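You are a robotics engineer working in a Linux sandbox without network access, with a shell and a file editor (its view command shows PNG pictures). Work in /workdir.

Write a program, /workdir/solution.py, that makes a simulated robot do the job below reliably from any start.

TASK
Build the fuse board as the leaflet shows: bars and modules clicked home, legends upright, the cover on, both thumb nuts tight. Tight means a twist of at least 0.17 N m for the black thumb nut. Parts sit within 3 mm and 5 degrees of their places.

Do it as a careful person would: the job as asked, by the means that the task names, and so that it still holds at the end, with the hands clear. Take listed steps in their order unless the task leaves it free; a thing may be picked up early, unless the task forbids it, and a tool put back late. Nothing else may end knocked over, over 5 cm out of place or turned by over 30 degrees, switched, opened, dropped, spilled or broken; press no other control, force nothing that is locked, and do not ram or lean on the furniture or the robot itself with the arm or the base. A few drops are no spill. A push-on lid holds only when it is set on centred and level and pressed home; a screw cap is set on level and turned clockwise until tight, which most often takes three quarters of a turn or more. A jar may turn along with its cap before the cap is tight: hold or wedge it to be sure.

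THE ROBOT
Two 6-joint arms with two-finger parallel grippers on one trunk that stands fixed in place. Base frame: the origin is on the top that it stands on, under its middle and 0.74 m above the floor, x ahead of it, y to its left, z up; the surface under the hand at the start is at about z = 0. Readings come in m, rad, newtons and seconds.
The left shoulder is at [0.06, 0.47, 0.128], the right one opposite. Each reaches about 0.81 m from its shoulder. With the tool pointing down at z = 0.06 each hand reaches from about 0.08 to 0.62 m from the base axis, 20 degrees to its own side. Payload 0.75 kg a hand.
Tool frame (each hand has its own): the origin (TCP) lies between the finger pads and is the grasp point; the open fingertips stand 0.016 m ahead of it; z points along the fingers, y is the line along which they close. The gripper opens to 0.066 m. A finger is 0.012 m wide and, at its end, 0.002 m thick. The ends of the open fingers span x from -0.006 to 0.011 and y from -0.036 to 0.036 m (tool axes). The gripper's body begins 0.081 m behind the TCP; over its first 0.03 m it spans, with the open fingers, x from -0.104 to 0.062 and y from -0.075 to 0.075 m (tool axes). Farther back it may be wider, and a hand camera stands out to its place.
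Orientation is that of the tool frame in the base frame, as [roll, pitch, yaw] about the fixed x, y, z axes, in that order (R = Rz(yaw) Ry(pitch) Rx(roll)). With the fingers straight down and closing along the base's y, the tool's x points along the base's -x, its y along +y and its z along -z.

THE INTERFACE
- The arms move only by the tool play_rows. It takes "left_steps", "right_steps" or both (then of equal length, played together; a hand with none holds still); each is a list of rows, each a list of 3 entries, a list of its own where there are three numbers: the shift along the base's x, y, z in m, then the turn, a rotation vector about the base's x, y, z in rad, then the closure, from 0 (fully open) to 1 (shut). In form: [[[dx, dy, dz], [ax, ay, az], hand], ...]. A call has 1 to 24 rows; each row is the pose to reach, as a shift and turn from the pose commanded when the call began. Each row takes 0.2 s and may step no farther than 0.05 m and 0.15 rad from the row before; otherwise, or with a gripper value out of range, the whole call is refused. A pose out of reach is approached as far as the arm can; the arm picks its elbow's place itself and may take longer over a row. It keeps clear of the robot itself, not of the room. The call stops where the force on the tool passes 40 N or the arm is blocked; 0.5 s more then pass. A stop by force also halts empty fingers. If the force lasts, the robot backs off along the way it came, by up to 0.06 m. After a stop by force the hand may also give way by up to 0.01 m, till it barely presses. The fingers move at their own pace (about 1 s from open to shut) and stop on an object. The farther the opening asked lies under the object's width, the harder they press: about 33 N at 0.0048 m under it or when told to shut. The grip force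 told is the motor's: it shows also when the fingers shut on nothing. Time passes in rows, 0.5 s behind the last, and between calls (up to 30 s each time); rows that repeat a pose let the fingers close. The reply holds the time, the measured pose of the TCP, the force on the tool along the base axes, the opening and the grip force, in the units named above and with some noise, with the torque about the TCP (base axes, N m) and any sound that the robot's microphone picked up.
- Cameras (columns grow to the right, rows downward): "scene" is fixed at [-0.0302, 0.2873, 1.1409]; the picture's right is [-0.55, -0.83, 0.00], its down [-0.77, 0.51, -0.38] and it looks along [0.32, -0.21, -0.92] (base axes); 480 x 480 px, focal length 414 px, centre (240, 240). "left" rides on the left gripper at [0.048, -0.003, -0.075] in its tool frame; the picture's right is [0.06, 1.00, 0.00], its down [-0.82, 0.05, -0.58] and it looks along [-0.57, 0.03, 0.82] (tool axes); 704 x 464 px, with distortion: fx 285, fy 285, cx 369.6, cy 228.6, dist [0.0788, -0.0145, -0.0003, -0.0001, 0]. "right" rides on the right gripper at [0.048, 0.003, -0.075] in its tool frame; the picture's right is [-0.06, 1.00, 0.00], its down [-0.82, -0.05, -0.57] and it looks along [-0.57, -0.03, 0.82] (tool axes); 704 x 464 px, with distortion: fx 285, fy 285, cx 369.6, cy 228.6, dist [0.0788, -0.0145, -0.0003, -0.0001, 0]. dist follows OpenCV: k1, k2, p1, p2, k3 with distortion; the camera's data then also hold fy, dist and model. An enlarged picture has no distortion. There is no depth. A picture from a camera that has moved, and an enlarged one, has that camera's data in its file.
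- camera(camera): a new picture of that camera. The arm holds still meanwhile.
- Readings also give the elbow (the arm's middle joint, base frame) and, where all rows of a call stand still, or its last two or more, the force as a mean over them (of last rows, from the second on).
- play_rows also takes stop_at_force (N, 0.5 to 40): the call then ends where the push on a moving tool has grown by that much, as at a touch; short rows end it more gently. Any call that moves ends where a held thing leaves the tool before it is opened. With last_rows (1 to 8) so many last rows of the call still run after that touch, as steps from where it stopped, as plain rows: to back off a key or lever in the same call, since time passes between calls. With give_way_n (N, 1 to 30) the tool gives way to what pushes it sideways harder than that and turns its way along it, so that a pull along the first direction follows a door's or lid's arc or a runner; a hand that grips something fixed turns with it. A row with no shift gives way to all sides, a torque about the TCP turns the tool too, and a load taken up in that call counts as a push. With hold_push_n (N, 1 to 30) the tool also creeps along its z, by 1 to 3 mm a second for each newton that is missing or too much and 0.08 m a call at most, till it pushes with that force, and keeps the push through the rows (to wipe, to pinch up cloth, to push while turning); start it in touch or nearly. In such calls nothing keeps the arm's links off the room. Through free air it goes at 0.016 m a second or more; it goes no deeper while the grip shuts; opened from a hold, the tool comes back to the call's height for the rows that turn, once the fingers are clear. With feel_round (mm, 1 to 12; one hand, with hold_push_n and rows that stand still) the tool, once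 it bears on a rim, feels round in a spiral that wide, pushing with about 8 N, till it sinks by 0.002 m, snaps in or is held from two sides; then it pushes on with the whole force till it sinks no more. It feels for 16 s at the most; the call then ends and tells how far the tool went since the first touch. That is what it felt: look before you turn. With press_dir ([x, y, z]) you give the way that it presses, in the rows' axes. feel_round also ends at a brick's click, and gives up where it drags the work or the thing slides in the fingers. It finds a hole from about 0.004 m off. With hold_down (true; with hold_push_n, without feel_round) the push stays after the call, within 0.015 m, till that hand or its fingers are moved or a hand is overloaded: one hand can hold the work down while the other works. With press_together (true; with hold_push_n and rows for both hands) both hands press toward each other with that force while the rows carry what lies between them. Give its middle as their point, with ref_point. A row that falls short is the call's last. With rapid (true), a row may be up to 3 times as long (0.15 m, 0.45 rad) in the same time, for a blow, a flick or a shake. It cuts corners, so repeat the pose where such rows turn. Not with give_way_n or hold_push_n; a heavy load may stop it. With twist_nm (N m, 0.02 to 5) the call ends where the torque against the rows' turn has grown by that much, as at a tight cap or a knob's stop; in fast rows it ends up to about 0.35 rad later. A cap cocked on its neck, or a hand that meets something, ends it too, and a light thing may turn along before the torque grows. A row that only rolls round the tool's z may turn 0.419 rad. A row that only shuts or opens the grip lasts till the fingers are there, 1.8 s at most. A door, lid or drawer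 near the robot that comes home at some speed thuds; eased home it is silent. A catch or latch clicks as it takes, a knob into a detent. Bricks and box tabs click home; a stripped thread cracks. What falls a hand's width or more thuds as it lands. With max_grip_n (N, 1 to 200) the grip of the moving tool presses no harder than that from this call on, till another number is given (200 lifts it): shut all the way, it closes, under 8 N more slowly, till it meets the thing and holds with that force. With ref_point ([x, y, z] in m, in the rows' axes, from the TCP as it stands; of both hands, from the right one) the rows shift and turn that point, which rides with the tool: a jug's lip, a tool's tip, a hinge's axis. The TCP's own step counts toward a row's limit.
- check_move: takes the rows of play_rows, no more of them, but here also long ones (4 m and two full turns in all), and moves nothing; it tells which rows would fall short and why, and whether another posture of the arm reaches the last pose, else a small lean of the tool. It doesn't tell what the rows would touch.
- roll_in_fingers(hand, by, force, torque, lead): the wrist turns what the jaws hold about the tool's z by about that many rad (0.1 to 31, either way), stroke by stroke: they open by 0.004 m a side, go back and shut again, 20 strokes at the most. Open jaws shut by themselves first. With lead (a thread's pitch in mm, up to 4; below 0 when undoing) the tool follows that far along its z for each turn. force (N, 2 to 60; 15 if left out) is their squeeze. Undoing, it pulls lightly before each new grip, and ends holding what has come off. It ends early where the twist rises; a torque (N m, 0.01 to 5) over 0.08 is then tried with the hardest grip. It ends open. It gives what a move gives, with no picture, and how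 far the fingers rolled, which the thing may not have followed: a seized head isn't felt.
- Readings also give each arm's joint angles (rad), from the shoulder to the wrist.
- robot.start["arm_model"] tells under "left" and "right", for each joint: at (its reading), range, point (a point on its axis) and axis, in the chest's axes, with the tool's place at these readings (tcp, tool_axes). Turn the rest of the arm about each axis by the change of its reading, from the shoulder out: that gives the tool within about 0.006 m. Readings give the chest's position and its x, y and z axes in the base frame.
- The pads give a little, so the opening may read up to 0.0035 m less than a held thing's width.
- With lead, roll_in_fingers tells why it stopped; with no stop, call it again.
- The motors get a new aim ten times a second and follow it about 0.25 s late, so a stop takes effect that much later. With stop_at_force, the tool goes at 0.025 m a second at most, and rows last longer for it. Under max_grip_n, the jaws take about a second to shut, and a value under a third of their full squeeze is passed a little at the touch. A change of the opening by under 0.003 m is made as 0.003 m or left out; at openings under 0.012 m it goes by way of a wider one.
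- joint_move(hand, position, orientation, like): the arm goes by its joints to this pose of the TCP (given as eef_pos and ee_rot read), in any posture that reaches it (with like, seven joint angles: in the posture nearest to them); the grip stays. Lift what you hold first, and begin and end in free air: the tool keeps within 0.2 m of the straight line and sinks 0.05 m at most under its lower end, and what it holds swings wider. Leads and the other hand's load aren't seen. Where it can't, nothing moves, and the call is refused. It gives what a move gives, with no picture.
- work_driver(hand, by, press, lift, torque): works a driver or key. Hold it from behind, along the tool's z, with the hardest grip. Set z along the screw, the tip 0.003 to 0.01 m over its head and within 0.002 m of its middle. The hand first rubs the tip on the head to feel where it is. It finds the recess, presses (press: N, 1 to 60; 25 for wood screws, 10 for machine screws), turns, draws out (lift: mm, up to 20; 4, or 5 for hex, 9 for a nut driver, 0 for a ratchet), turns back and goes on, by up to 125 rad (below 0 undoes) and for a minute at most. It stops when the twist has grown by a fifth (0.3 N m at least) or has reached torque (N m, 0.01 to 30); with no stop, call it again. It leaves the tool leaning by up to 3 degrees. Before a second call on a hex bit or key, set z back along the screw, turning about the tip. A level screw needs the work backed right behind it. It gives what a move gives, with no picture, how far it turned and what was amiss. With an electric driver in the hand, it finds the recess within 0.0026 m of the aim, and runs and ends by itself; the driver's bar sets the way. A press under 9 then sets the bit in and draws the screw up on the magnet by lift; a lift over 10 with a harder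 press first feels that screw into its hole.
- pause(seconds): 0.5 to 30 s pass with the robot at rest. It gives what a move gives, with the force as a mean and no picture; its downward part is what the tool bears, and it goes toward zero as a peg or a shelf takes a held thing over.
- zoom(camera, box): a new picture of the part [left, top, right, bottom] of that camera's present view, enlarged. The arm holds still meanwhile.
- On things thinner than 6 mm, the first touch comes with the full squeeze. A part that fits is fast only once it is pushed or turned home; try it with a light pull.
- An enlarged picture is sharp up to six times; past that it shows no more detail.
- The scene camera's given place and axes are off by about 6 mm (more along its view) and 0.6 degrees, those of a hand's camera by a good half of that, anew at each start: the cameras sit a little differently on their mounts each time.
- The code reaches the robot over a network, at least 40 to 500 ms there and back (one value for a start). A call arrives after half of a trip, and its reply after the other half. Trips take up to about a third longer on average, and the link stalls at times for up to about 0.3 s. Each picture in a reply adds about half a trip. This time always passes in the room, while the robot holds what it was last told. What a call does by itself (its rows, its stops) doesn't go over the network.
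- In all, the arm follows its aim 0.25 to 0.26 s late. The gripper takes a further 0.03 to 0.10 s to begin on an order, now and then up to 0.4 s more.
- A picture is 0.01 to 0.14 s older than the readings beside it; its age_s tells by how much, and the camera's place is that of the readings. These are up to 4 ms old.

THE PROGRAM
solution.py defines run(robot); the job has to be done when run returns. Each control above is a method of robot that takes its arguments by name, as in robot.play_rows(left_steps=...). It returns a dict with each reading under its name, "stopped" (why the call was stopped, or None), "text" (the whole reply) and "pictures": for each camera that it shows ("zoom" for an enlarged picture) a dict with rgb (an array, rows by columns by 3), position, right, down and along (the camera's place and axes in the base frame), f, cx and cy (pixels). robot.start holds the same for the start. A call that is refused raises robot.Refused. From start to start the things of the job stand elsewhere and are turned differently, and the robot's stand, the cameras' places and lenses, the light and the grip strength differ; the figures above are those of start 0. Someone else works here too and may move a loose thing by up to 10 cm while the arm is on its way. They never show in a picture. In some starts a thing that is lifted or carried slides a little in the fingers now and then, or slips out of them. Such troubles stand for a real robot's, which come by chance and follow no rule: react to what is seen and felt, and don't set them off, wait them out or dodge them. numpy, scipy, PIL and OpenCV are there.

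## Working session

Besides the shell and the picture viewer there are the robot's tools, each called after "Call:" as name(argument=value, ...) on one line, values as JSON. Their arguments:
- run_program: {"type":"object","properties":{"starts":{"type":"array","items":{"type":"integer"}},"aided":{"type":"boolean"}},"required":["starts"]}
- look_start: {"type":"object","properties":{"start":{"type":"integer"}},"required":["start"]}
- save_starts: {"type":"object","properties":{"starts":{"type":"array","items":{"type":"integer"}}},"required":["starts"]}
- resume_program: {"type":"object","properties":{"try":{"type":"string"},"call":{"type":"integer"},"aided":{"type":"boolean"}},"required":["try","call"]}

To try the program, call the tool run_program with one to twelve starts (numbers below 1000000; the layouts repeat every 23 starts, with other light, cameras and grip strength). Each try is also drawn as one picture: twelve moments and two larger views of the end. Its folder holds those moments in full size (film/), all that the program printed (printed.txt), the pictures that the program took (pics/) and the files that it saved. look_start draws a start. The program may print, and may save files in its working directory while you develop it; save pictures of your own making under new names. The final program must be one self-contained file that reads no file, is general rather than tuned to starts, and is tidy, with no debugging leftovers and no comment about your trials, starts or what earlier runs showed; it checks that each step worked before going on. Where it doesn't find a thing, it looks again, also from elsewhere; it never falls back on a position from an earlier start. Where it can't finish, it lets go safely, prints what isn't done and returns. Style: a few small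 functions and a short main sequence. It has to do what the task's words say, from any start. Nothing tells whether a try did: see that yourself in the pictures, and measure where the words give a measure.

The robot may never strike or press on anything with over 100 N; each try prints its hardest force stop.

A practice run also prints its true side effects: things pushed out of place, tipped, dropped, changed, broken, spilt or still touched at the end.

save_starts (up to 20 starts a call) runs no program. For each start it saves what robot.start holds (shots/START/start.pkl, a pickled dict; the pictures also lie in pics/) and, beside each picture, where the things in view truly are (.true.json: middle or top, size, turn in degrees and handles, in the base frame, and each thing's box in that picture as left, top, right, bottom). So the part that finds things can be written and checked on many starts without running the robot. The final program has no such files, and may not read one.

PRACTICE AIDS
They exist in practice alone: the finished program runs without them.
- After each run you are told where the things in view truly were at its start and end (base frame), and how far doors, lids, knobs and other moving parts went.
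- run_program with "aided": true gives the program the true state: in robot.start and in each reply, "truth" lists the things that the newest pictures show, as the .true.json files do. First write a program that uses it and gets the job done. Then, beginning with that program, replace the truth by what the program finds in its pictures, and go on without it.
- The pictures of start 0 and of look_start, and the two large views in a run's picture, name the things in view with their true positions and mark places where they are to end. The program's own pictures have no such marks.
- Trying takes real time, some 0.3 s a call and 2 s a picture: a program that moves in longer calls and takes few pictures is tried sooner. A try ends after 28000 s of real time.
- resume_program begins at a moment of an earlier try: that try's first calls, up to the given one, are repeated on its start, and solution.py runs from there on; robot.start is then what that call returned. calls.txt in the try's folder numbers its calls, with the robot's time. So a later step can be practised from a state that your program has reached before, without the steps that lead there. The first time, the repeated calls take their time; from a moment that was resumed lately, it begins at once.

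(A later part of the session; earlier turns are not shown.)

```bash
cd /workdir && ls && wc -l src/*.py solution.py && cat lg.sh build.sh && ls runs | tail -15
```

```text
boxcams.pkl
boxcams2.pkl
boxcams3.pkl
build.sh
cal9.pkl
cols.pkl
dev1.py
dev2.py
dev3.py
dev4.py
dev5.py
e1.py
e2.py
e3.py
ed.py
exp.py
explib.py
lg.sh
mock.py
models0.py
par.pkl
par4.pkl
par5.pkl
parts0.pkl
pics
runs
sheet.py
shots
solution.py
src
src_018
src_019
start0
t1.py
t10.py
t11.py
t12.py
t13.py
t14.py
t15.py
t16.py
t17.py
t18.py
t2.py
t20.py
t21.py
t22.py
t23.py
t24.py
t25.py
t26.py
t27.py
t28.py
t29.py
t3.py
t30.py
t31.py
t32.py
t33.py
t34.py
t35.py
t36.py
t37.py
t38.py
t39.py
t4.py
t40.py
t41.py
t42.py
t43.py
t44.py
t45.py
t46.py
t47.py
t48.py
t49.py
t5.py
t50.py
t51.py
t52.py
t53.py
t54.py
t55.py
t56.py
t57.py
t58.py
t59.py
t6.py
t60.py
t61.py
t62.py
t63.py
t7.py
t8.py
t9.py
tools.py
v
vis0.py
x_dev.py
x_fric.py
x_main1.py
x_self.py
x_survey.py
    75 src/a_head.py
    79 src/b_shape.py
   139 src/c_models.py
   152 src/d_vision.py
   206 src/e_arm.py
   130 src/f_bench.py
   265 src/g_find.py
   230 src/h_look.py
   217 src/i_plan.py
   337 src/j_work.py
    26 src/k_main.py
  1948 solution.py
  3804 total
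#!/bin/bash
# lg.sh RUN START [from-regex] [exclude-regex]
d=$(ls -d /workdir/runs/$(printf %03d $1)_start$2); sed -n "/${3:-=====}/,\$p" $d/log.txt | grep -v "None  stops so far" | grep -v " cal \|REPLY.*eef_pos\|REPLY.*joints allow${4:+\\|$4}" | cut -c1-${W:-170}
#!/bin/bash
# usage: build.sh [extra dev files...]
cd /workdir; cat src/[a-y]_*.py "$@" > solution.py; python -c "import ast;ast.parse(open('/workdir/solution.py').read())" && wc -l solution.py
019_start5
019_start6
020_start5
021_start30
021_start31
021_start32
021_start33
021_start34
021_start35
021_start36
021_start37
021_start38
021_start39
021_start40
021_start41
```

```bash
cd /workdir && for s in 31 32 33 34 35 39; do echo "== $s"; ls runs/021_start$s | head -30 | tr '\n' ' '; echo; grep SETBACK runs/021_start$s/log.txt | cut -c1-160 | head -40; done
```

```text
== 31
calls.txt film film.png log.txt moves.pkl pics printed.txt s001.jpg s001.pkl s002.jpg s002.pkl s003.jpg s003.pkl s004.jpg s004.pkl s005.jpg s005.pkl s006.jpg s006.pkl s007.jpg s007.pkl s008.jpg s008.pkl s009.jpg s009.pkl s010.jpg s010.pkl s011.jpg s011.pkl s012.jpg 
  105 c28 SETBACK the grommet is not where it was
  124 c35 SETBACK the grommet is not where it was
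  146 c45 SETBACK the left arm fell short: stopped in row 1 (left hand): the force on the tool passed its limit at 45 N (the readings are from after the stop); 
  152 c49 SETBACK the grommet is not where it was
  160 c54 SETBACK the grommet can be neither taken nor shoved
  210 c61 SETBACK the hand has no room at the grommet
  226 c71 SETBACK the fingers missed the grommet
  239 c75 SETBACK the grommet is not where it was
  255 c82 SETBACK the grommet is not where it was
  277 c89 SETBACK the grommet is not where it was
  297 c95 SETBACK the grommet is not where it was
  322 c104 SETBACK the grommet is not where it was
  332 c109 SETBACK the grommet can be neither taken nor shoved
  368 c123 SETBACK the fingers missed the grommet
  391 c134 SETBACK the fingers missed the grommet
  397 c137 SETBACK the grommet is not where it was
  412 c143 SETBACK the grommet is not where it was
  431 c149 SETBACK the grommet lies otherwise than it seemed
  658 c211 SETBACK the grommet can be neither taken nor shoved
  698 c216 SETBACK the grommet can be neither taken nor shoved
  751 c223 SETBACK the grommet is not where it was
  797 c230 SETBACK the grommet is not where it was
  862 c246 SETBACK the grommet can be neither taken nor shoved
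 1024 c293 SETBACK the grommet lies otherwise than it seemed
 1209 c342 SETBACK the grommet is not where it was
 1716 c551 SETBACK the white trip switch cannot be got into a grip that seats it
 1811 c612 SETBACK the right arm fell short: stopped in row 5 (right hand): the held thing left the tool; the commanded pose is now the measured one
 2039 c759 SETBACK the right arm fell short: stopped in row 5 (right hand): the held thing left the tool; the commanded pose is now the measured one
 2057 c770 SETBACK the green breaker is not where it was
 2131 c806 SETBACK the right arm fell short: stopped in row 5 (right hand): the held thing left the tool; the commanded pose is now the measured one
== 32
calls.txt film film.png log.txt moves.pkl pics printed.txt s001.jpg s001.pkl s002.jpg s002.pkl s003.jpg s003.pkl s004.jpg s004.pkl s005.jpg s005.pkl s006.jpg s006.pkl s007.jpg s007.pkl s008.jpg s008.pkl s009.jpg s009.pkl s010.jpg s010.pkl s011.jpg s011.pkl s012.jpg 
  125 c28 SETBACK the grommet is not where it was
  339 c113 SETBACK the grommet is not where it was
  403 c134 SETBACK the grommet is not where it was
  423 c141 SETBACK the grommet is not where it was
  483 c161 SETBACK the grommet is not where it was
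  550 c183 SETBACK the grommet is not where it was
  574 c190 SETBACK the grommet is not where it was
  593 c196 SETBACK the grommet is not where it was
  718 c259 SETBACK the blue neutral bar does not click home
  838 c325 SETBACK the blue neutral bar does not click home
  957 c391 SETBACK the blue neutral bar does not click home
 1076 c458 SETBACK the blue neutral bar does not click home
 1209 c529 SETBACK the blue neutral bar does not click home
 1333 c599 SETBACK the blue neutral bar does not click home
 1462 c668 SETBACK the blue neutral bar does not click home
 1499 c680 SETBACK the hand has no room at the green earth bar
 1521 c686 SETBACK the hand has no room at the green earth bar
 1688 c760 SETBACK the green earth bar does not click home
 2367 c1064 SETBACK the left arm fell short: stopped in row 1 (left hand): the force on the tool passed its limit at 46 N (the readings are from after the stop)
 2383 c1071 SETBACK the left arm fell short: stopped in row 11 (left hand): the force on the tool passed its limit at 46 N (the readings are from after the stop
 2396 c1078 SETBACK the left arm fell short: stopped in row 4 (left hand): the force on the tool passed its limit at 42 N (the readings are from after the stop)
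 2409 c1086 SETBACK the left arm fell short: stopped in row 1 (left hand): the force on the tool passed its limit at 42 N (the readings are from after the stop)
 2422 c1093 SETBACK the left arm fell short: stopped in row 4 (left hand): the force on the tool passed its limit at 42 N (the readings are from after the stop)
 2434 c1100 SETBACK the left arm fell short: stopped in row 4 (left hand): the force on the tool passed its limit at 41 N (the readings are from after the stop)
 2448 c1108 SETBACK the left arm fell short: stopped in row 1 (left hand): the force on the tool passed its limit at 44 N (the readings are from after the stop)
 2840 c1175 SETBACK the thumb nut is not where it was
== 33
calls.txt film film.png log.txt moves.pkl pics printed.txt s001.jpg s001.pkl s002.jpg s002.pkl s003.jpg s003.pkl s004.jpg s004.pkl s005.jpg s005.pkl s006.jpg s006.pkl s007.jpg s007.pkl s008.jpg s008.pkl s009.jpg s009.pkl s010.jpg s010.pkl s011.jpg s011.pkl s012.jpg 
  194 c62 SETBACK the grommet lies otherwise than it seemed
  287 c96 SETBACK the grommet is not home
  460 c169 SETBACK the fingers missed the green earth bar
  479 c180 SETBACK the fingers missed the green earth bar
  503 c192 SETBACK the fingers missed the green earth bar
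  634 c253 SETBACK the busbar is not home
  747 c298 SETBACK the left arm fell short: stopped in row 1 (left hand): the held thing left the tool; the commanded pose is now the measured one
  902 c358 SETBACK the fingers missed the white trip switch
  910 c361 SETBACK the white trip switch is not where it was
 1054 c441 SETBACK the white trip switch does not click home
 1353 c613 SETBACK the purple breaker does not click home
 1493 c698 SETBACK the purple breaker does not click home
 1601 c768 SETBACK the purple breaker does not click home
 1712 c838 SETBACK the purple breaker does not click home
 1750 c854 SETBACK the left arm fell short: stopped in row 5 (left hand): the held thing left the tool; the commanded pose is now the measured one
 1862 c922 SETBACK the purple breaker does not click home
 1976 c993 SETBACK the purple breaker does not click home
 2324 c1178 SETBACK the blue breaker does not click home
 2502 c1277 SETBACK the green breaker does not click home
 2722 c1393 SETBACK the grey blank does not click home
 3338 c1587 SETBACK the thumb nut does not go into its seat
== 34
calls.txt film film.png log.txt pics printed.txt s001.jpg s001.pkl s002.jpg s002.pkl s003.jpg s003.pkl s004.jpg s004.pkl s005.jpg s005.pkl s006.jpg s006.pkl solution.py 
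== 35
calls.txt film film.png log.txt moves.pkl pics printed.txt s001.jpg s001.pkl s002.jpg s002.pkl s003.jpg s003.pkl s004.jpg s004.pkl s005.jpg s005.pkl s006.jpg s006.pkl s007.jpg s007.pkl s008.jpg s008.pkl s009.jpg s009.pkl s010.jpg s010.pkl s011.jpg s011.pkl s012.jpg 
  231 c65 SETBACK the hand has no room at the grommet
  240 c70 SETBACK the grommet lies otherwise than it seemed
  326 c105 SETBACK the grommet lies otherwise than it seemed
  398 c132 SETBACK the grommet lies otherwise than it seemed
  472 c159 SETBACK the grommet lies otherwise than it seemed
  950 c340 SETBACK the hand has no room at the red main switch
 1219 c465 SETBACK the right arm fell short: out of reach
 1417 c561 SETBACK the right arm fell short: stopped in row 5 (right hand): the held thing left the tool; the commanded pose is now the measured one
 1647 c656 SETBACK the cover does not go into its seat
 1784 c713 SETBACK the cover does not go into its seat
 1884 c752 SETBACK the left arm fell short: stopped in row 15 (left hand): the force on the tool passed its limit at 43 N (the readings are from after the stop)
 1889 c755 SETBACK the left arm fell short: stopped in row 6 (left hand): the held thing left the tool; the commanded pose is now the measured one
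 1998 c793 SETBACK the left arm fell short: stopped in row 4 (left hand): the held thing left the tool; the commanded pose is now the measured one
 2168 c850 SETBACK the cover does not go into its seat
 2267 c888 SETBACK the left arm fell short: stopped in row 4 (left hand): the held thing left the tool; the commanded pose is now the measured one
 2711 c966 SETBACK the thumb nut is not where it was
== 39
calls.txt film film.png log.txt moves.pkl pics printed.txt s001.jpg s001.pkl s002.jpg s002.pkl s003.jpg s003.pkl s004.jpg s004.pkl s005.jpg s005.pkl s006.jpg s006.pkl s007.jpg s007.pkl s008.jpg s008.pkl s009.jpg s009.pkl s010.jpg s010.pkl s011.jpg s011.pkl s012.jpg 
  538 c221 SETBACK the green earth bar does not click home
 1122 c520 SETBACK the cover is not where it was
 1144 c526 SETBACK the cover is not where it was
 1164 c532 SETBACK the cover is not where it was
 1228 c554 SETBACK the cover is not where it was
 1258 c563 SETBACK the cover is not where it was
 1281 c570 SETBACK the cover is not where it was
 1341 c590 SETBACK the cover is not where it was
```

```bash
cd /workdir && cat src/a_head.py src/b_shape.py src/c_models.py
```

```text
"""Builds the fuse board: grommets, bars, busbar, modules, cover and thumb nuts.

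Every thing has a model of convex pieces whose edges are fitted to the pictures. The box is the
yardstick: the arms and the cameras are calibrated against it, and each part is steered by sight.
"""
import copy
import itertools
from collections import namedtuple
from contextlib import suppress
from functools import lru_cache
from operator import itemgetter

import cv2
import numpy as np
from scipy.ndimage import gaussian_filter1d
from scipy.spatial import ConvexHull
from scipy.spatial.transform import Rotation

MM, DEG = 1e-3, np.pi / 180
X, Y, Z = np.eye(3)
first = itemgetter(0)


# ---------------------------------------------------------------- poses

def rot(vector):
    return cv2.Rodrigues(np.asarray(vector, float))[0]


def normalised(vectors):
    return vectors / np.linalg.norm(vectors, axis=-1, keepdims=True)


def turn_of(T):
    return Rotation.from_matrix(T[..., :3, :3]).as_rotvec()


def pose(p=(0, 0, 0), R=np.eye(3)):
    T = np.eye(4)
    T[:3, :3], T[:3, 3] = R, p
    return T


def inv(T):
    return pose(-T[:3, :3].T @ T[:3, 3], T[:3, :3].T)


def apply(T, points):
    return points @ T[:3, :3].T + T[:3, 3]


def moved(T, step):
    """T shifted by step[:3] and turned about its own origin by step[3:], both in the outer axes."""
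    return pose(T[:3, 3] + step[:3], rot(step[3:]) @ T[:3, :3])


def shifted(T, shift):
    return pose(T[:3, 3] + shift, T[:3, :3])


def gap(A, B):
    """The step that moves pose A to pose B."""
    return np.r_[B[:3, 3] - A[:3, 3], turn_of(B[:3, :3] @ A[:3, :3].T)]


def apart(A, B):
    """Distance and angle between two poses."""
    return np.linalg.norm(gap(A, B).reshape(2, 3), axis=1)


def spread(shift_mm, turn_deg, axes=np.eye(3)):
    """Covariance of a pose from its standard deviations along and about the given axes."""
    A = np.kron(np.eye(2), axes[:3, :3]) * np.r_[np.ones(3) * shift_mm * MM, np.ones(3) * turn_deg * DEG]
    return A @ A.T


# ---------------------------------------------------------------- models

# Colours as logarithms against the box's white: brightness, red over blue, green over both.
TO_TINT = np.array([[1, 1, 1], [3, 0, -3], [-2, 4, -2]]).T / 3
COLOURS = dict(white=(.03, 0, 0), mat=(-.84, -.12, .12), wood=(-.24, .32, .06), black=(-1.26, -.04, -.02),
               shell=(-.3, -.03, .01), blue=(-.72, -1.03, -.09), green=(-.85, -.2, .88), red=(-.65, 1.08, -.63),
               yellow=(-.5, 1.36, .67), purple=(-.68, -.29, -.68), orange=(-.75, 1.13, .02), copper=(-1.1, 1, -.05),
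               brass=(-.72, .58, .18), tin=(-.5, .13, .03), grey=(-.42, -.05, 0), hole=(-1.9, -.04, 0), screw=(-.97, -.02, 0),
               steel=(-.54, -.04, 0), paper=(-.2, .07, 0), unknown=(0, 0, 0))
PAINT, TINTS = {name: k for k, name in enumerate(COLOURS)}, np.array(list(COLOURS.values()))


class Shape:
    """Convex pieces, given as (corners in mm, colour), with points along their edges.

    An edge between faces whose normals agree better than crease shows only as a silhouette.
    """

    def __init__(self, pieces, step=3, crease=.85):
        self.crease = crease
        self.corners = [np.asarray(c, float) * MM for c, _ in pieces]
        self.paint = np.array([PAINT[colour] for _, colour in pieces])
        planes, edges = [], []
        for k, corners in enumerate(self.corners):
            hull = ConvexHull(corners)
            eq = hull.equations
            planes.append(eq[np.unique(eq.round(5) + 0., axis=0, return_index=True)[1]])
            for (i, m), j in np.ndenumerate(hull.neighbors):
                if j > i and eq[i, :3] @ eq[j, :3] < .9999:
                    ia, ib = np.delete(hull.simplices[i], m)
                    a, b = corners[ia], corners[ib]
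                    n = max(1, round(np.linalg.norm(b - a) / step / MM))
                    edges += [[*(a + (b - a) * t), *(b - a) / n, *eq[i, :3], *eq[j, :3], k, ia, ib, t]
                              for t in (np.arange(n) + .5) / n]
        self.planes, self.first = np.vstack(planes), np.cumsum([0] + [len(p) for p in planes[:-1]])
        edges = np.array(edges)
        P, n1, n2 = edges[:, :3], edges[:, 6:9], edges[:, 9:12]
        a, b, c = (self.paint_at(P + n * .1 * MM) for n in (2 * n1 - n2, 2 * n2 - n1, n1 + n2))
        flush = (c < 0) & (np.maximum(a, b) == self.paint[edges[:, 12].astype(int)])
        self.edges = edges[~flush & (np.minimum(a, b) < 0)]
        every = np.vstack(self.corners)
        self.frame = np.vstack([every, self.edges[:, :3]])
        self.low, self.high = every.min(0), every.max(0)
        self.middle, self.radius = (self.low + self.high) / 2, np.linalg.norm(self.high - self.low) / 2

    def outside(self, points):
        """How far the points lie outside each piece."""
        return np.maximum.reduceat(points @ self.planes[:, :3].T + self.planes[:, 3], self.first, axis=1)

    def paint_at(self, points):
        d = self.outside(points)
        return np.where(d.min(1) < 0, self.paint[d.argmin(1)], -1)

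    def cast(self, origin, rays):
        """Distance along each ray to the shape, and the paint that it meets."""
        if len(rays) > 2000:
            return map(np.concatenate, zip(*(self.cast(origin, some) for some in np.array_split(rays, len(rays) // 1000))))
        slope = (self.planes[:, :3] @ rays.T).astype(np.float32) + np.float32(1e-12)
        t = -(self.planes[:, :3] @ origin + self.planes[:, 3]).astype(np.float32)[:, None] / slope
        enter = np.maximum.reduceat(np.where(slope < 0, t, 0), self.first)
        enter[enter >= np.minimum.reduceat(np.where(slope > 0, t, np.inf), self.first)] = np.inf
        return enter.min(0), self.paint[enter.argmin(0)]


@lru_cache(None)
def surface(shape, count):
    """About so many points spread evenly over the shape: place, normal and paint; and the area of each."""
    hulls = [ConvexHull(corners) for corners in shape.corners]
    faces = np.vstack([hull.points[hull.simplices] for hull in hulls])
    normals = np.vstack([hull.equations[:, :3] for hull in hulls])
    paints = np.repeat(shape.paint, [len(hull.simplices) for hull in hulls])
    areas = np.cumsum(np.linalg.norm(np.cross(faces[:, 1] - faces[:, 0], faces[:, 2] - faces[:, 0]), axis=1) / 2)
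    k = np.arange(count) + .5
    face = np.searchsorted(areas, k * areas[-1] / count)
    s, t = np.sqrt(k * .7549 % 1), k * .5698 % 1
    P = np.einsum("kc,kcx->kx", np.c_[1 - s, s * (1 - t), s * t], faces[face])
    bare = np.all([shape.paint_at(P + normals[face] * out * MM) < 0 for out in (.1, 5)], axis=0)
    return P[bare], normals[face][bare], paints[face][bare], areas[-1] / count


def block(x0, x1, y0, y1, z0, z1):
    return np.array(list(itertools.product((x0, x1), (y0, y1), (z0, z1))), float)


def disc(x, y, radius, z0, z1, sides=12):
    turns = np.arange(sides) * 2 * np.pi / sides
    return np.array([[x + radius * np.cos(a), y + radius * np.sin(a), z] for a in turns for z in (z0, z1)])


def loft(*sections):
    """The corners of a piece with the given level sections, each as x0, x1, y0, y1, z."""
    return np.array([[x, y, z] for x0, x1, y0, y1, z in sections for x in (x0, x1) for y in (y0, y1)], float)


def mirrored(axis, *pieces):
    return [(corners * (1 - flip * axis), colour) for corners, colour in pieces for flip in (0, 2)]


def socket(x, colour):
    walls = mirrored(Y, (loft((-41.5, 41.5, 7.5, 10.5, 4), (-41.5, 41.5, 7.5, 10.5, 7.5), (-41.5, 41.5, 9, 10.5, 9)), colour))
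    walls += mirrored(X, (loft((38.5, 41.5, -10.5, 10.5, 4), (38.5, 41.5, -10.5, 10.5, 7.5), (40, 41.5, -10.5, 10.5, 9)), colour))
    return [(corners + [x, 61, 0], colour) for corners, _ in walls]


def box_shape():
    jaws = mirrored(Y, (loft((80, 90.6, 3.6, 6.6, 4), (80, 90.6, 3.6, 6.6, 14.5), (80, 90.6, 5.1, 6.6, 16)), "black"))
    clip = jaws + [(loft((90.6, 94.6, -6.6, 6.6, 4), (90.6, 94.6, -6.6, 6.6, 14.5), (92.1, 94.6, -6.6, 6.6, 16)), "black")]
    half = [(block(132, 135, -92, 92, 4, 30), "white"), (block(43.1, 76.9, 92, 95, 8, 30), "white"),
            (block(103.1, 135, 92, 95, 8, 30), "white"), (disc(112, -70, 5, 4, 61.5), "white"),
            (disc(112, -70, 3, 61.5, 75), "steel"), *((corners - 52 * Y, colour) for corners, colour in clip),
            (loft((108.5, 118, -16, 16, 16), (108.5, 118, -16, 16, 27), (111, 118, -16, 16, 29)), "black"),
            *mirrored(Y, (block(112.6, 146.5, 95.9, 106.5, 0, 7), "wood"), (block(135.9, 146.5, 72.6, 95.9, 0, 7), "wood"))]
    return Shape([(block(-135, 135, -95, 95, 0, 4), "white"), (block(-135, 135, -95, -92, 4, 30), "white"),
                  (block(-135, 135, 92, 95, 4, 8), "white"), (block(-16.9, 16.9, 92, 95, 8, 30), "white"),
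                  (block(-119.6, 119.6, -11.5, 11.5, 4, 14), "steel"),
                  *mirrored(Y, (block(-119.6, 119.6, 11.5, 17.5, 15, 16), "steel")),
                  *mirrored(X, *half), *socket(-58, "blue"), *socket(58, "green")])


def module_shape(colour, ways):
    w, lever = 9 * ways - .25, 9 * ways - 2.6
    pieces = [(loft((1 - w, w - 1, -40, 40, 5), (-w, w, -41, 41, 6), (-w, w, -41, 41, 49)), "shell"),
              (block(-w, w, -22.5, 22.5, 49, 67), colour),
              *mirrored(Y, (loft((1.5 - w, w - 1.5, 19.5, 41, 0), (-w, w, 18, 41, 1.5), (-w, w, 18, 41, 5)), "shell"))]
    if colour != "grey":
        pieces += [(block(-lever, lever, -14, -7, 67, 75.5), "shell" if colour == "black" else "black")]
        pieces += [(disc(x, y, 3.5, 49, 49.2, 8), "screw") for x in ((0,), (-9, 9))[ways - 1] for y in (-32, 32)]
    return Shape(pieces)


def bar_shape(colour):
    return Shape([(loft((-37, 37, -6, 6, 0), (-38, 38, -7, 7, 1), (-38, 38, -7, 7, 16)), colour),
                  (block(-34.3, 34.3, -4.3, 4.3, 16, 24), "brass"),
                  *((disc(x, 0, 2.8, 24, 24.6, 8), "tin") for x in np.arange(-3.5, 4) * 7.8)])


@lru_cache(None)
def fingers(opening, grow):
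    """Both fingers in the tool frame, this many mm apart and larger by a margin that grows away from the tips."""
    def piece(more, *sections):
        return loft(*((x0 - more, x1 + more, y0, y1 + more, z) for x0, x1, y0, y1, z in sections)) + opening / 2 * Y
    return Shape(mirrored(Y, (piece(grow, (-1, 9.3, 0, 1.3, 16 + grow / 2), (-9.7, 15, 2, 15.4, -14)), "black"),
                          (piece(2 * grow, (-9.7, 15, 2, 15.4, -14), (-22, 21, 4, 27, -40)), "black"),
                          (piece(3 * grow, (-24, 26, 4, 27, -40), (-28, 30, 5, 30, -54), (-22, 22, 5, 30, -80)), "black")))


FINGERTIPS = Shape([(corners / MM, "black") for corners in fingers(66, 0).corners[:2]], 1, crease=-1)
PALM = Shape([(corners, "black") for corners in (block(-28, 28, -83, 83, -114, -72), block(-49, 40, -28, 28, -146, -74),
                                                 block(20, 70, -19, 19, -104, -64), block(-112, -45, -32, 32, -150, -86),
                                                 block(-45, 45, -45, 45, -237, -135))], 10)
ARM_LINKS = (Shape([(loft((-35, 25, -45, 45, -30), (-35, 103, -45, 45, 335)), "black")], 25),
             Shape([(block(0, 330, -40, 40, -35, 35), "black")], 25))
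BOX = box_shape()
MAT = Shape([(block(-450, 450, -120, 210, -9, -.3), "wood"), (block(-444, 444, -114, 204, -.3, 0), "mat")], 10)
TABLE = Shape([(block(-900, 700, -400, 500, -30, -9), "wood")], 500)
LEAFLET = Shape([(loft((-212, 212, 220, 400, -9), (-212, 212, 358, 364, 256)), "paper")], 500)
TRUNK = Shape([(disc(0, 0, 52, 0, 70), "black"), (disc(0, 0, 30, 0, 900), "black"),
               *mirrored(Y, (disc(60, 470, 113, 0, 88), "black"), (disc(60, 470, 65, 0, 170), "black"))], 500)
GROMMET = Shape([*mirrored(Y, (loft((-17, 17, 3, 6, 0), (-17, 17, 2, 6, 2), (-17, 17, 2, 6, 25)), "black")),
                 (block(-12.5, 12.5, -2, 2, 4, 24.5), "hole"), (block(-12.5, 12.5, -2, 2, 24.5, 25), "black")], 2)
BUSBAR = Shape([(block(-90, 90, -3, 3, 0, 24), "orange"),
                *((block(x - 2.8, x + 2.8, 3, 22, 0, 1.5), "copper") for x in range(-72, 73, 18))])
COVER = Shape([*mirrored(Y, (block(-135, 135, 92, 95, 0, 32), "white"), (block(-135, 135, 23, 95, 32, 35), "white"),
                         (block(-112, 112, 23, 26, 35, 47.5), "white")),
               *mirrored(X, (block(132, 135, -92, 92, 0, 32), "white"), (block(109, 135, -23, 23, 32, 35), "white"),
                         (block(109, 112, -23, 23, 35, 47.5), "white"), (disc(112, -70, 4.2, 35, 35.2), "hole"))])
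NUT = Shape([(disc(0, 0, 12.6, 4, 16), "black"), (disc(0, 0, 8, 0, 4), "black"), (disc(0, 0, 3.3, 16, 16.2), "hole")], 2)


UPRIGHT, ON_X, ON_Y, UPSIDE_DOWN = ([rot(axis * a * DEG) for a in angles] for axis, angles in
                                    ((X, [0]), (Y, [90, -90]), (X, [90, -90]), (X, [180])))


class Kind:
    """A kind of part; lengths are given in mm.

    key: its telling colour; rests: the ways it likes to lie; seats: its places in the box;
    pinches: the axis, width and points of each way to hold it; entry: how far over its seat it first touches;
    play: how far aside it may be there if it is to click home; folds: how often it looks the same in a full turn.
    """

    def __init__(self, name, shape, key, rests, seats=(), pinches=(), entry=0, play=0, folds=1):
        self.name, self.shape, self.key, self.rests, self.pinches = name, shape, PAINT[key], rests, pinches
        self.seats = [pose(np.array(seat) * MM) for seat in seats]
        self.entry, self.play, self.folds, self.on_rail = entry * MM, play * MM, folds, shape.high[2] > .06


def lattice(xs, ys, zs):
    return list(itertools.product(xs, ys, zs))


def module(name, ways, *places):
    colour, aside = name.split()[0].replace("white", "shell"), (0, -3.5 * ways, 3.5 * ways)
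    pinches = [(Y, 45, lattice(aside, [0], [57.5, 60, 62.5])), (X, 18 * ways - .5, [(0, 0, 55), *lattice([0], [-28, 0, 28], [35])])]
    return Kind(name, module_shape(colour, ways), colour, UPRIGHT + ON_X, [(x, 0, 11) for x in places], pinches,
                entry=5, play=1.3, folds=1 + (colour == "grey"))


def bar(name, place):
    colour, along = name.split()[0], (0, -12, 12, -28, 28)
    return Kind(name, bar_shape(colour), colour, UPRIGHT + ON_Y[:1], [(place, 61, 4)],
                [(Y, 14, lattice(along, [0], [13, 15])), (Z, 24, lattice(along, [-4, -2, 2, 4], [12]))], entry=5, play=1.8, folds=2)


BOX_KIND = Kind("box", BOX, "white", UPRIGHT)
COVER_KIND = Kind("cover", COVER, "white", UPRIGHT, [(0, 0, 30)], [(Y, 52, lattice([0, -15, 15], [0], [42.5]))], entry=16)
NUT_KIND = Kind("thumb nut", NUT, "black", UPRIGHT, [(-112, -70, 65), (112, -70, 65)],
                [(rot(Z * a * DEG) @ X, 25, [(0, 0, 10)]) for a in range(0, 180, 30)], entry=10, folds=12)
KINDS = [Kind("grommet", GROMMET, "black", UPRIGHT + ON_Y[:1], [(x, 93.5, 4) for x in (-90, -30, 30, 90)],
              [(Y, 12, lattice([0], [0], [15, 12.5, 19])), (X, 34, lattice([0], [0, -2.5, 2.5, -4.5, 4.5], [12.5, 17]))],
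              entry=26, folds=2),
         bar("blue neutral bar", -58), bar("green earth bar", 58),
         Kind("busbar", BUSBAR, "orange", UPRIGHT + ON_Y, [(0, -52, 4)],
              [(Y, 6, lattice([0, -20, 20], [0], [14])), (Z, 24, lattice([-9, 9, -27, 27, -45, 45], [-3, 0, 4.5], [12]))], entry=12),
         module("red main switch", 2, -90), module("white trip switch", 2, -54), module("black breaker", 1, -27),
         module("purple breaker", 1, -9, 9), module("yellow breaker", 1, 27), module("blue breaker", 1, 45, 63),
         module("green breaker", 1, 81), module("grey blank", 1, 99), COVER_KIND, NUT_KIND]
```

```bash
cd /workdir && cat src/d_vision.py src/e_arm.py
```

```text
# ---------------------------------------------------------------- vision

class View:
    """A picture without distortion, with the pose T of its camera."""

    def __init__(self, picture):
        rgb, self.f = picture["rgb"], picture["f"]
        self.centre = np.array([picture["cx"], picture["cy"]]) - .5
        self.free = np.ones(rgb.shape[:2], np.uint8)
        self.free[:2] = self.free[-2:] = self.free[:, :2] = self.free[:, -2:] = 0
        self.rgb, self.image = rgb, cv2.GaussianBlur(rgb.astype(np.float32), (0, 0), .7) + 14
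        axes = np.array([picture["right"], picture["down"], picture["along"]]).T
        self.T = pose(picture["position"], Rotation.from_matrix(axes).as_matrix())

    def pixels(self, in_camera):
        return in_camera[..., :2] / np.maximum(in_camera[..., 2:], 1e-3) * self.f + self.centre

    def project(self, points):
        return self.pixels(apply(inv(self.T), points))

    def rays(self, uv):
        rays = np.c_[(uv - self.centre) / self.f, np.ones(len(uv))] @ self.T[:3, :3].T
        return rays / np.linalg.norm(rays, axis=1, keepdims=True)

    def sees(self, uv):
        u, v = np.clip(uv.round(), 0, np.array(self.free.shape[::-1]) - 1).astype(int).T
        return self.free[v, u].T > 0

    def colours(self, uv):
        uv = uv.astype(np.float32)
        return cv2.remap(self.image, uv[..., 0], uv[..., 1], cv2.INTER_LINEAR, borderMode=cv2.BORDER_REPLICATE)

    def hide(self, hulls):
        """Masks the convex hulls of these sets of points, given in the camera's frame."""
        for points in hulls:
            ahead, behind = points[points[:, 2] > 3 * MM], points[points[:, 2] <= 3 * MM]
            cuts = [a + (b - a) * (a[2] - 3 * MM) / (a[2] - b[2]) for a in ahead for b in behind]
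            if len(ahead):
                corners = self.pixels(np.vstack([ahead, *cuts])).clip(-3e4, 3e4)
                cv2.fillConvexPoly(self.free, cv2.convexHull(corners.astype(np.int32)), 0)


def cast(origin, rays, things):
    """Distance, paint and index of what each ray meets first among things, a list of (shape, pose)."""
    far, paint, index = np.full(len(rays), np.inf), np.full(len(rays), PAINT["unknown"]), np.full(len(rays), -1)
    for k, (shape, T) in enumerate(things):
        to = apply(T, shape.middle) - origin
        near = np.flatnonzero(to @ to - np.maximum(rays @ to, 0) ** 2 < shape.radius ** 2)
        if len(near):
            t, p = shape.cast(apply(inv(T), origin), rays[near] @ T[:3, :3])
            ahead = t < far[near]
            far[near[ahead]], paint[near[ahead]], index[near[ahead]] = t[ahead], p[ahead], k
    return far, paint, index


def outline(view, things, others, most=700):
    """The edge points of things that the view shows: place, pixel, normal, length and the expected contrast."""
    eye, rows = view.T[:3, 3], []
    for shape, T in things:
        P, t, n1, n2 = apply(T, shape.edges[:, :3]), *(shape.edges[:, k:k + 3] @ T[:3, :3].T for k in (3, 6, 9))
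        front1, front2 = ((P - eye) * n1).sum(1) < 0, ((P - eye) * n2).sum(1) < 0
        shown = np.where((n1 * n2).sum(1) > shape.crease, front1 != front2, front1 | front2)
        shown &= ((P - eye) @ view.T[:3, 2] > .02) & view.sees(view.project(P))
        rows.append(np.c_[P, t, np.arange(len(P))][shown])
    rows = np.vstack(rows)
    stride = max(1, len(rows) / most)
    P, t, ids = np.split(rows[np.arange(0, len(rows) - .5, stride).astype(int)], [3, 6], axis=1)
    uv = view.project(P)
    along = view.project(P + t / 2) - view.project(P - t / 2)
    length = np.linalg.norm(along, axis=1) + 1e-9
    normal = along[:, ::-1] * [-1, 1] / length[:, None]
    far, paint, _ = cast(eye, view.rays(np.vstack([uv, uv - 1.5 * normal, uv + 1.5 * normal])), things + others)
    keep = far[:len(P)] > np.linalg.norm(P - eye, axis=1) - .6 * MM
    _, before, after = paint.reshape(3, -1)
    contrast = TINTS[after] - TINTS[before]
    contrast[np.maximum(before, after) >= PAINT["steel"]] = 0
    return [a[keep] for a in (P, uv, normal, length, contrast, length * stride, ids[:, 0].astype(int))]


def edge_peaks(view, uv, normal, length, contrast, reach):
    """Strength and offset of the fitting edges met along each normal, in cells of half a pixel."""
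    offsets = np.arange(-2 * reach - 2, 2 * reach + 3) / 2
    along = normal[:, ::-1] * [1, -1] * np.minimum(length, 12)[:, None]
    line = uv[:, None] + normal[:, None] * offsets[:, None]
    profile = sum(view.colours(line + a * along[:, None]) for a in (-.33, 0, .33))
    level = gaussian_filter1d(profile, 8, axis=1)[:, 1:-1]
    change = (profile[:, 2:] - profile[:, :-2]) / level @ TO_TINT
    size, expected = np.linalg.norm(change, axis=2), np.linalg.norm(contrast, axis=1, keepdims=True)
    agree = np.einsum("nkc,nc->nk", change, contrast) / (size * expected + 1e-9)
    sure = np.clip(expected / .2 - 1, 0, 1)
    strength = size ** 2 / (size ** 2 + (.035 + .05 * expected) ** 2) * (sure * agree.clip(0) ** 3 + (1 - sure) * .5)
    rise = np.linalg.norm(profile[:, 2:] - profile[:, :-2], axis=2)
    a, b, c = rise[:, :-2], rise[:, 1:-1], rise[:, 2:]
    peaks = strength[:, 1:-1] * ((b >= a) & (b > c)) * view.sees(line[:, 2:-2])
    return peaks, offsets[2:-2] + np.clip((a - c) / np.minimum(a - 2 * b + c, -1e-6), -1, 1) / 4, .5 + sure[:, 0] / 2


def gather(views, things, others, pivot, cov):
    """Edge evidence for things in all views, and how each edge point moves as the things move about the pivot."""
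    found = [(view, *outline(view, things, others)) for view in views]
    found = [f for f in found if len(f[1])]
    if not found:
        return None
    J = []
    for view, P, uv, normal, *_ in found:
        C = apply(inv(view.T), P)
        g = np.c_[normal, -(normal * C[:, :2]).sum(1) / C[:, 2]] * view.f / C[:, 2:] @ view.T[:3, :3].T
        J.append(np.c_[g, np.cross(P - pivot, g)])
    J = np.vstack(J)
    scatter = np.percentile(np.sqrt(((J @ cov) * J).sum(1)), 80)
    reach = int(np.clip(2.5 * scatter + 4, 4, 60))
    peaks, offsets, trust = map(np.concatenate, zip(*(edge_peaks(f[0], *f[2:6], reach) for f in found)))
    weight = np.concatenate([np.minimum(f[6], 20) for f in found]) * trust / 20
    return J, peaks, offsets, weight, scatter


def best_step(J, peaks, offsets, weight, scatter, doubt, mean, cov):
    """The step that lays the edge points on the picture's edges: many guesses, sharpened and thinned out in turn."""
    prior, rows, middle = np.linalg.inv(cov), np.arange(len(J)), peaks.shape[1] // 2
    guesses = np.random.default_rng(0).normal(size=(int(min(40 * scatter ** 2, 3000)), 6)) @ np.linalg.cholesky(doubt).T
    steps, pairs = np.vstack([np.zeros(6), guesses]), (J[:, :, None] * J[:, None]).reshape(-1, 36)
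    for blur, keep in ((4, 100), (2.5, 40), (1.5, 16), (.9, 6), (.6, 3)):
        if blur > max(scatter, .9):
            continue
        near, pull = (gaussian_filter1d(a, 2 * blur, axis=1, mode="constant") * 5 * blur for a in (peaks, peaks * offsets))
        near[:, 0] = near[:, -1] = 0
        for k in range(6):
            cells = np.clip(np.rint(2 * steps @ J.T) + middle, 0, 2 * middle).astype(int)
            support = near[rows, cells]
            w = weight * support / (support + .3)
            score = np.log1p(support / .3) @ weight - ((steps - mean) @ prior * (steps - mean)).sum(1) / 2
            order = np.argsort(-score)[:keep]
            steps, cells, support, w, score = (a[order] for a in (steps, cells, support, w, score))
            information = (w @ pairs).reshape(-1, 6, 6) / (.6 * blur) ** 2 + prior
            if k < 5:
                aim = (w * pull[rows, cells] / (support + 1e-6)) @ J / (.6 * blur) ** 2 + prior @ mean
                steps = np.linalg.solve(information, aim[..., None])[..., 0]
    return steps[0], np.linalg.inv(information[0]), w[0].sum() / weight.sum()


def fit(views, things, others, T, cov, rounds=3):
    """Moves frame T, and the things with it, onto the views' edges. Gives its pose, covariance and the share matched."""
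    now, doubt, share = T, cov, 0
    for k in range(rounds):
        doubt = 4 * doubt + cov / 30 ** k if k else cov
        evidence = gather(views, [(s, now @ inv(T) @ P) for s, P in things], others, now[:3, 3], doubt)
        if evidence is None:
            return T, cov, 0
        step, doubt, share = best_step(*evidence, doubt, gap(now, T), cov)
        now = moved(now, step)
    return now, doubt, share


# ---------------------------------------------------------------- arms

UPPER_ARM, FOREARM, HAND, REACH = np.array([.05955, 0, .3]), .3, .1997, .59
LOWEST, HIGHEST = np.array([-2, -1.7, .15, -2.95, .3, -2.98]), np.array([2, 1.17, 3, 2.95, 2.12, 2.98])
STIFFNESS = np.array([300, 300, 300, 100, 100, 100])
ENCODER_STEP = 1.53e-3
ARM_ERRORS = np.r_[[.035] * 6, .002, .002, [2 * MM] * 3, [.5 * DEG] * 3, .03, .03, .004, .06, [.6 * MM] * 3, [.15 * DEG] * 3]


class Setback(Exception):
    """Something did not go as planned; the step can be tried anew."""


def links(q):
    """Poses of the upper arm, the forearm and the tool, from the shoulder."""
    upper = rot(Z * q[0]) @ rot(Y * q[1])
    fore = upper @ rot(Y * (q[2] - np.pi / 2))
    tool = fore @ rot(X * q[3]) @ rot(Y * q[4]) @ rot(X * q[5]) @ rot(Y * np.pi / 2)
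    elbow = upper @ UPPER_ARM
    return pose(R=upper), pose(elbow, fore), pose(elbow + FOREARM * fore[:, 0] + HAND * tool[:, 2], tool)


def joints_for(T):
    """Joint angles for a tool pose given from the shoulder, and how far out the wrist is."""
    wrist, upper = T[:3, 3] - HAND * T[:3, 2], np.linalg.norm(UPPER_ARM)
    out, span = np.hypot(*wrist[:2]), np.linalg.norm(wrist)
    swing = np.arctan2(wrist[1], wrist[0])
    rise = np.arctan2(wrist[2], out) + np.arccos(min(1, (upper ** 2 + span ** 2 - FOREARM ** 2) / (2 * upper * span)))
    lift = np.arctan2(UPPER_ARM[2], UPPER_ARM[0]) - rise
    dip = np.arctan2(upper * np.sin(rise) - wrist[2], out - upper * np.cos(rise))
    W = (rot(Z * swing) @ rot(Y * dip)).T @ T[:3, :3] @ rot(-Y * np.pi / 2)
    return np.array([swing, lift, dip - lift + np.pi / 2, np.arctan2(W[1, 0], -W[2, 0]),
                     np.arccos(np.clip(W[0, 0], -1, 1)), np.arctan2(W[0, 1], W[0, 2])]), span


def slope(function, x):
    """How the pose function(x) moves with each entry of x."""
    return np.array([gap(function(x), function(x + d)) for d in 1e-4 * np.eye(len(x))]).T / 1e-4


def weight_torque(q):
    """The torques that carry the arm's own weight."""
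    dip = q[1] + q[2] - np.pi / 2
    s4, c4, s5, c5 = np.sin(q[3]), np.cos(q[3]), np.sin(q[4]), np.cos(q[4])
    elbow = -3.9 * np.cos(dip) - .7 * (np.cos(dip) * c5 - np.sin(dip) * c4 * s5)
    shoulder = elbow - 22.3 * (rot(Y * q[1]) @ UPPER_ARM)[0]
    return np.array([0, shoulder, elbow, .7 * np.cos(dip) * s4 * s5, .7 * (np.sin(dip) * s5 - np.cos(dip) * c4 * c5), 0])


def lead(q, way):
    """By how much the command must lie ahead of joints that move this way, against sag and friction."""
    load = weight_torque(q)
    friction = np.array([1.75, .9 + 1.47 * abs(load[1]), 5.2, 2.1, 2.25, 2.7])
    return (load * [0, 2.2, 2.45, 20, 20, 0] + [0, -1.6, 2, 0, 0, 0] + way * friction) * 1e-3


class Arm:
    """One arm: its readings, its commands and what is known of its errors."""

    def __init__(self, robot, side):
        self.robot, self.side = robot, side
        self.signs = np.array([-1, 1, 1, -1, 1, -1]) if side == "left" else np.ones(6)
        self.shoulder = pose([.06, .47 if side == "left" else -.47, .128])
        self.read(robot.start)
        self.eye = View(robot.start["pictures"][side])
        self.aim, self.synced, self.way, self.bias = self.q, False, np.ones(6, int), np.zeros((3, 6))
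        self.closure, self.held, self.grip, self.clicked = 0., None, None, False
        self.given_mount = inv(self.told(self.q)) @ self.eye.T
        self.forget()

    def forget(self):
        self.error, self.doubt = np.zeros(len(ARM_ERRORS)), np.diag(ARM_ERRORS ** 2)
        self.mount, self.mount_doubt, self.last_seen = self.given_mount, spread(3, .01), self.tool()

    def read(self, reply):
        self.q = np.delete(reply[self.side + "_joint angles"], 2) * self.signs
        self.opening, self.force = reply[self.side + "_grip_width"], np.array(reply[self.side + "_contact_force"])
        self.reply = reply

    def told(self, q):
        return self.shoulder @ links(q)[2]

    def frames(self, q, error):
        """True poses of the base and of the tool on its flange, and the true joints' offsets."""
        in_hand = error[8:14] + error[18:]
        base = pose(error[14:17], rot(Z * error[17]))
        return base, pose(in_hand[:3], rot(in_hand[3:])), error[:6] + np.r_[0, error[6:8], 0, 0, 0] * weight_torque(q)

    def tool(self, q=None, error=None):
        """Where the tool truly is at these joint readings."""
        q = self.q if q is None else q
        base, in_hand, offsets = self.frames(q, self.error if error is None else error)
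        return base @ self.told(q + offsets) @ in_hand

    def solve(self, T, margin=0):
        """The joint readings that put the tool at T, or None where they come within the margin of their limits."""
        base, in_hand, _ = self.frames(self.q, self.error)
        q, span = joints_for(inv(base @ self.shoulder) @ T @ inv(in_hand))
        q = q - self.frames(q, self.error)[2]
        return q if span < REACH - margin / 8 and (q > LOWEST + margin).all() and (q < HIGHEST - margin).all() else None

    def expect(self):
        """Doubt in the tool's pose; what was learnt at the last look fades with the way gone since."""
        fade = np.ones(len(self.error))
        fade[18:] = .7 * np.exp(-apart(self.last_seen, self.tool()) @ [10, 3])
        self.error, self.last_seen = self.error * fade, self.tool()
        self.doubt = self.doubt * np.outer(fade, fade) + np.diag((1 - fade ** 2) * ARM_ERRORS ** 2)
        J = slope(lambda error: self.tool(error=error), self.error)
        return J @ self.doubt @ J.T

    def learn(self, T, doubt):
        """Takes in that the tool was seen to be at T."""
        for _ in range(2):
            J = slope(lambda error: self.tool(error=error), self.error)
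            expected = J @ self.doubt @ J.T
            gain = self.doubt @ J.T @ np.linalg.inv(expected)
            self.error = self.error + gain @ gap(self.tool(), T)
        self.doubt = self.doubt + gain @ (doubt - expected) @ gain.T

    def call(self, control, **arguments):
        try:
            self.read(getattr(self.robot, control)(**arguments))
        except self.robot.Refused as refusal:
            raise Setback(f"refused: {refusal}")
        CALL(self, control, arguments)
        self.clicked |= "snap" in str(self.reply.get("heard"))
        self.synced &= control == "play_rows" and not self.reply["stopped"] and "out of reach" not in self.reply["text"]
        return self.reply

    def sync(self):
        """Gives the arm a known command again."""
        if not self.synced:
            self.aim = self.q + lead(self.q, 0)
            T = self.told(self.aim)
            self.call("joint_move", hand=self.side, position=T[:3, 3].tolist(),
                      orientation=Rotation.from_matrix(T[:3, :3]).as_euler("xyz").tolist())
            self.synced = True

    def play(self, aims):
        """Commands these joint angles, one a row; longer steps are split."""
        self.sync()
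        path = []
        for a, b in zip([self.aim, *aims], aims):
            n = int(max(apart(self.told(a), self.told(b)) / [.046, .138])) + 1
            path += [a + (b - a) * (k + 1) / n for k in range(n)]
        for some in np.array_split(path, -(-len(path) // 21)):
            steps = [gap(self.told(self.aim), self.told(q)) for q in some]
            self.aim = some[-1]
            self.call("play_rows", **{self.side + "_steps": [[s[:3].tolist(), s[3:].tolist(), self.closure] for s in steps]})
            if not self.synced:
                raise Setback(f"the {self.side} arm fell short: {self.reply['stopped'] or 'out of reach'}")

    def follow(self, path):
        """Goes through these joint readings, leading each joint by its sag and friction. Tells which joints moved."""
        self.sync()
        aims, last, used = [self.aim], self.q, np.zeros(6, bool)
        for q in path:
            moving = abs(q - last) > .6 * ENCODER_STEP
            self.way = np.where(moving, np.sign(q - last), self.way).astype(int)
            aims.append(np.where(moving, q + lead(q, self.way) + self.bias[self.way, range(6)], aims[-1]))
            last, used = np.where(moving, q, last), used | moving
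        self.play(aims[1:])
        return used

    def move(self, path):
        """Follows a path through free air, and learns the joints' friction from where they come to rest."""
        used = self.follow(path)
        cells, lag = (self.way[used], np.flatnonzero(used)), self.aim - self.q - lead(self.q, self.way)
        self.bias[cells] += .35 * (lag[used].clip(-.012, .012) - self.bias[cells]).clip(-.01, .01)

    def line(self, T, step=.01):
        """Joint readings along the straight way to the tool pose T."""
        here = self.tool()
        n = int(max(apart(here, T) / [step, 5 * step])) + 1
        return [self.joints(moved(here, gap(here, T) * (k + 1) / n)) for k in range(n)]

    def withdraw(self, shift):
        """Moves by this shift, or by as much of it as is in reach."""
        here, n = self.tool(), int(np.linalg.norm(shift) / .008) + 1
        path = [self.solve(shifted(here, shift * (k + 1) / n), -.05) for k in range(n)]
        self.follow([self.q, *itertools.takewhile(lambda q: q is not None, path)])

    def joints(self, T):
        q = self.solve(T)
        if q is None:
            raise Setback(f"the {self.side} arm does not reach there")
        return q

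    def push(self, T, newtons):
        """Presses down toward the tool pose T with about this force and no pull sideways, and eases off."""
        q = self.joints(T)
        full = q + lead(q, self.way) - slope(self.told, q)[2] * newtons / STIFFNESS
        with suppress(Setback):
            self.play([self.aim + (full - self.aim) * min(k / 6, 1) for k in range(1, 10)])
        LOG("force", self.force)
        self.relax()

    def relax(self):
        self.play([self.q + lead(self.q, 0)])

    def open_to(self, opening):
        self.sync()
        self.closure = float(np.clip(1 - opening / .066, 0, 1))
        self.play([self.aim])
```

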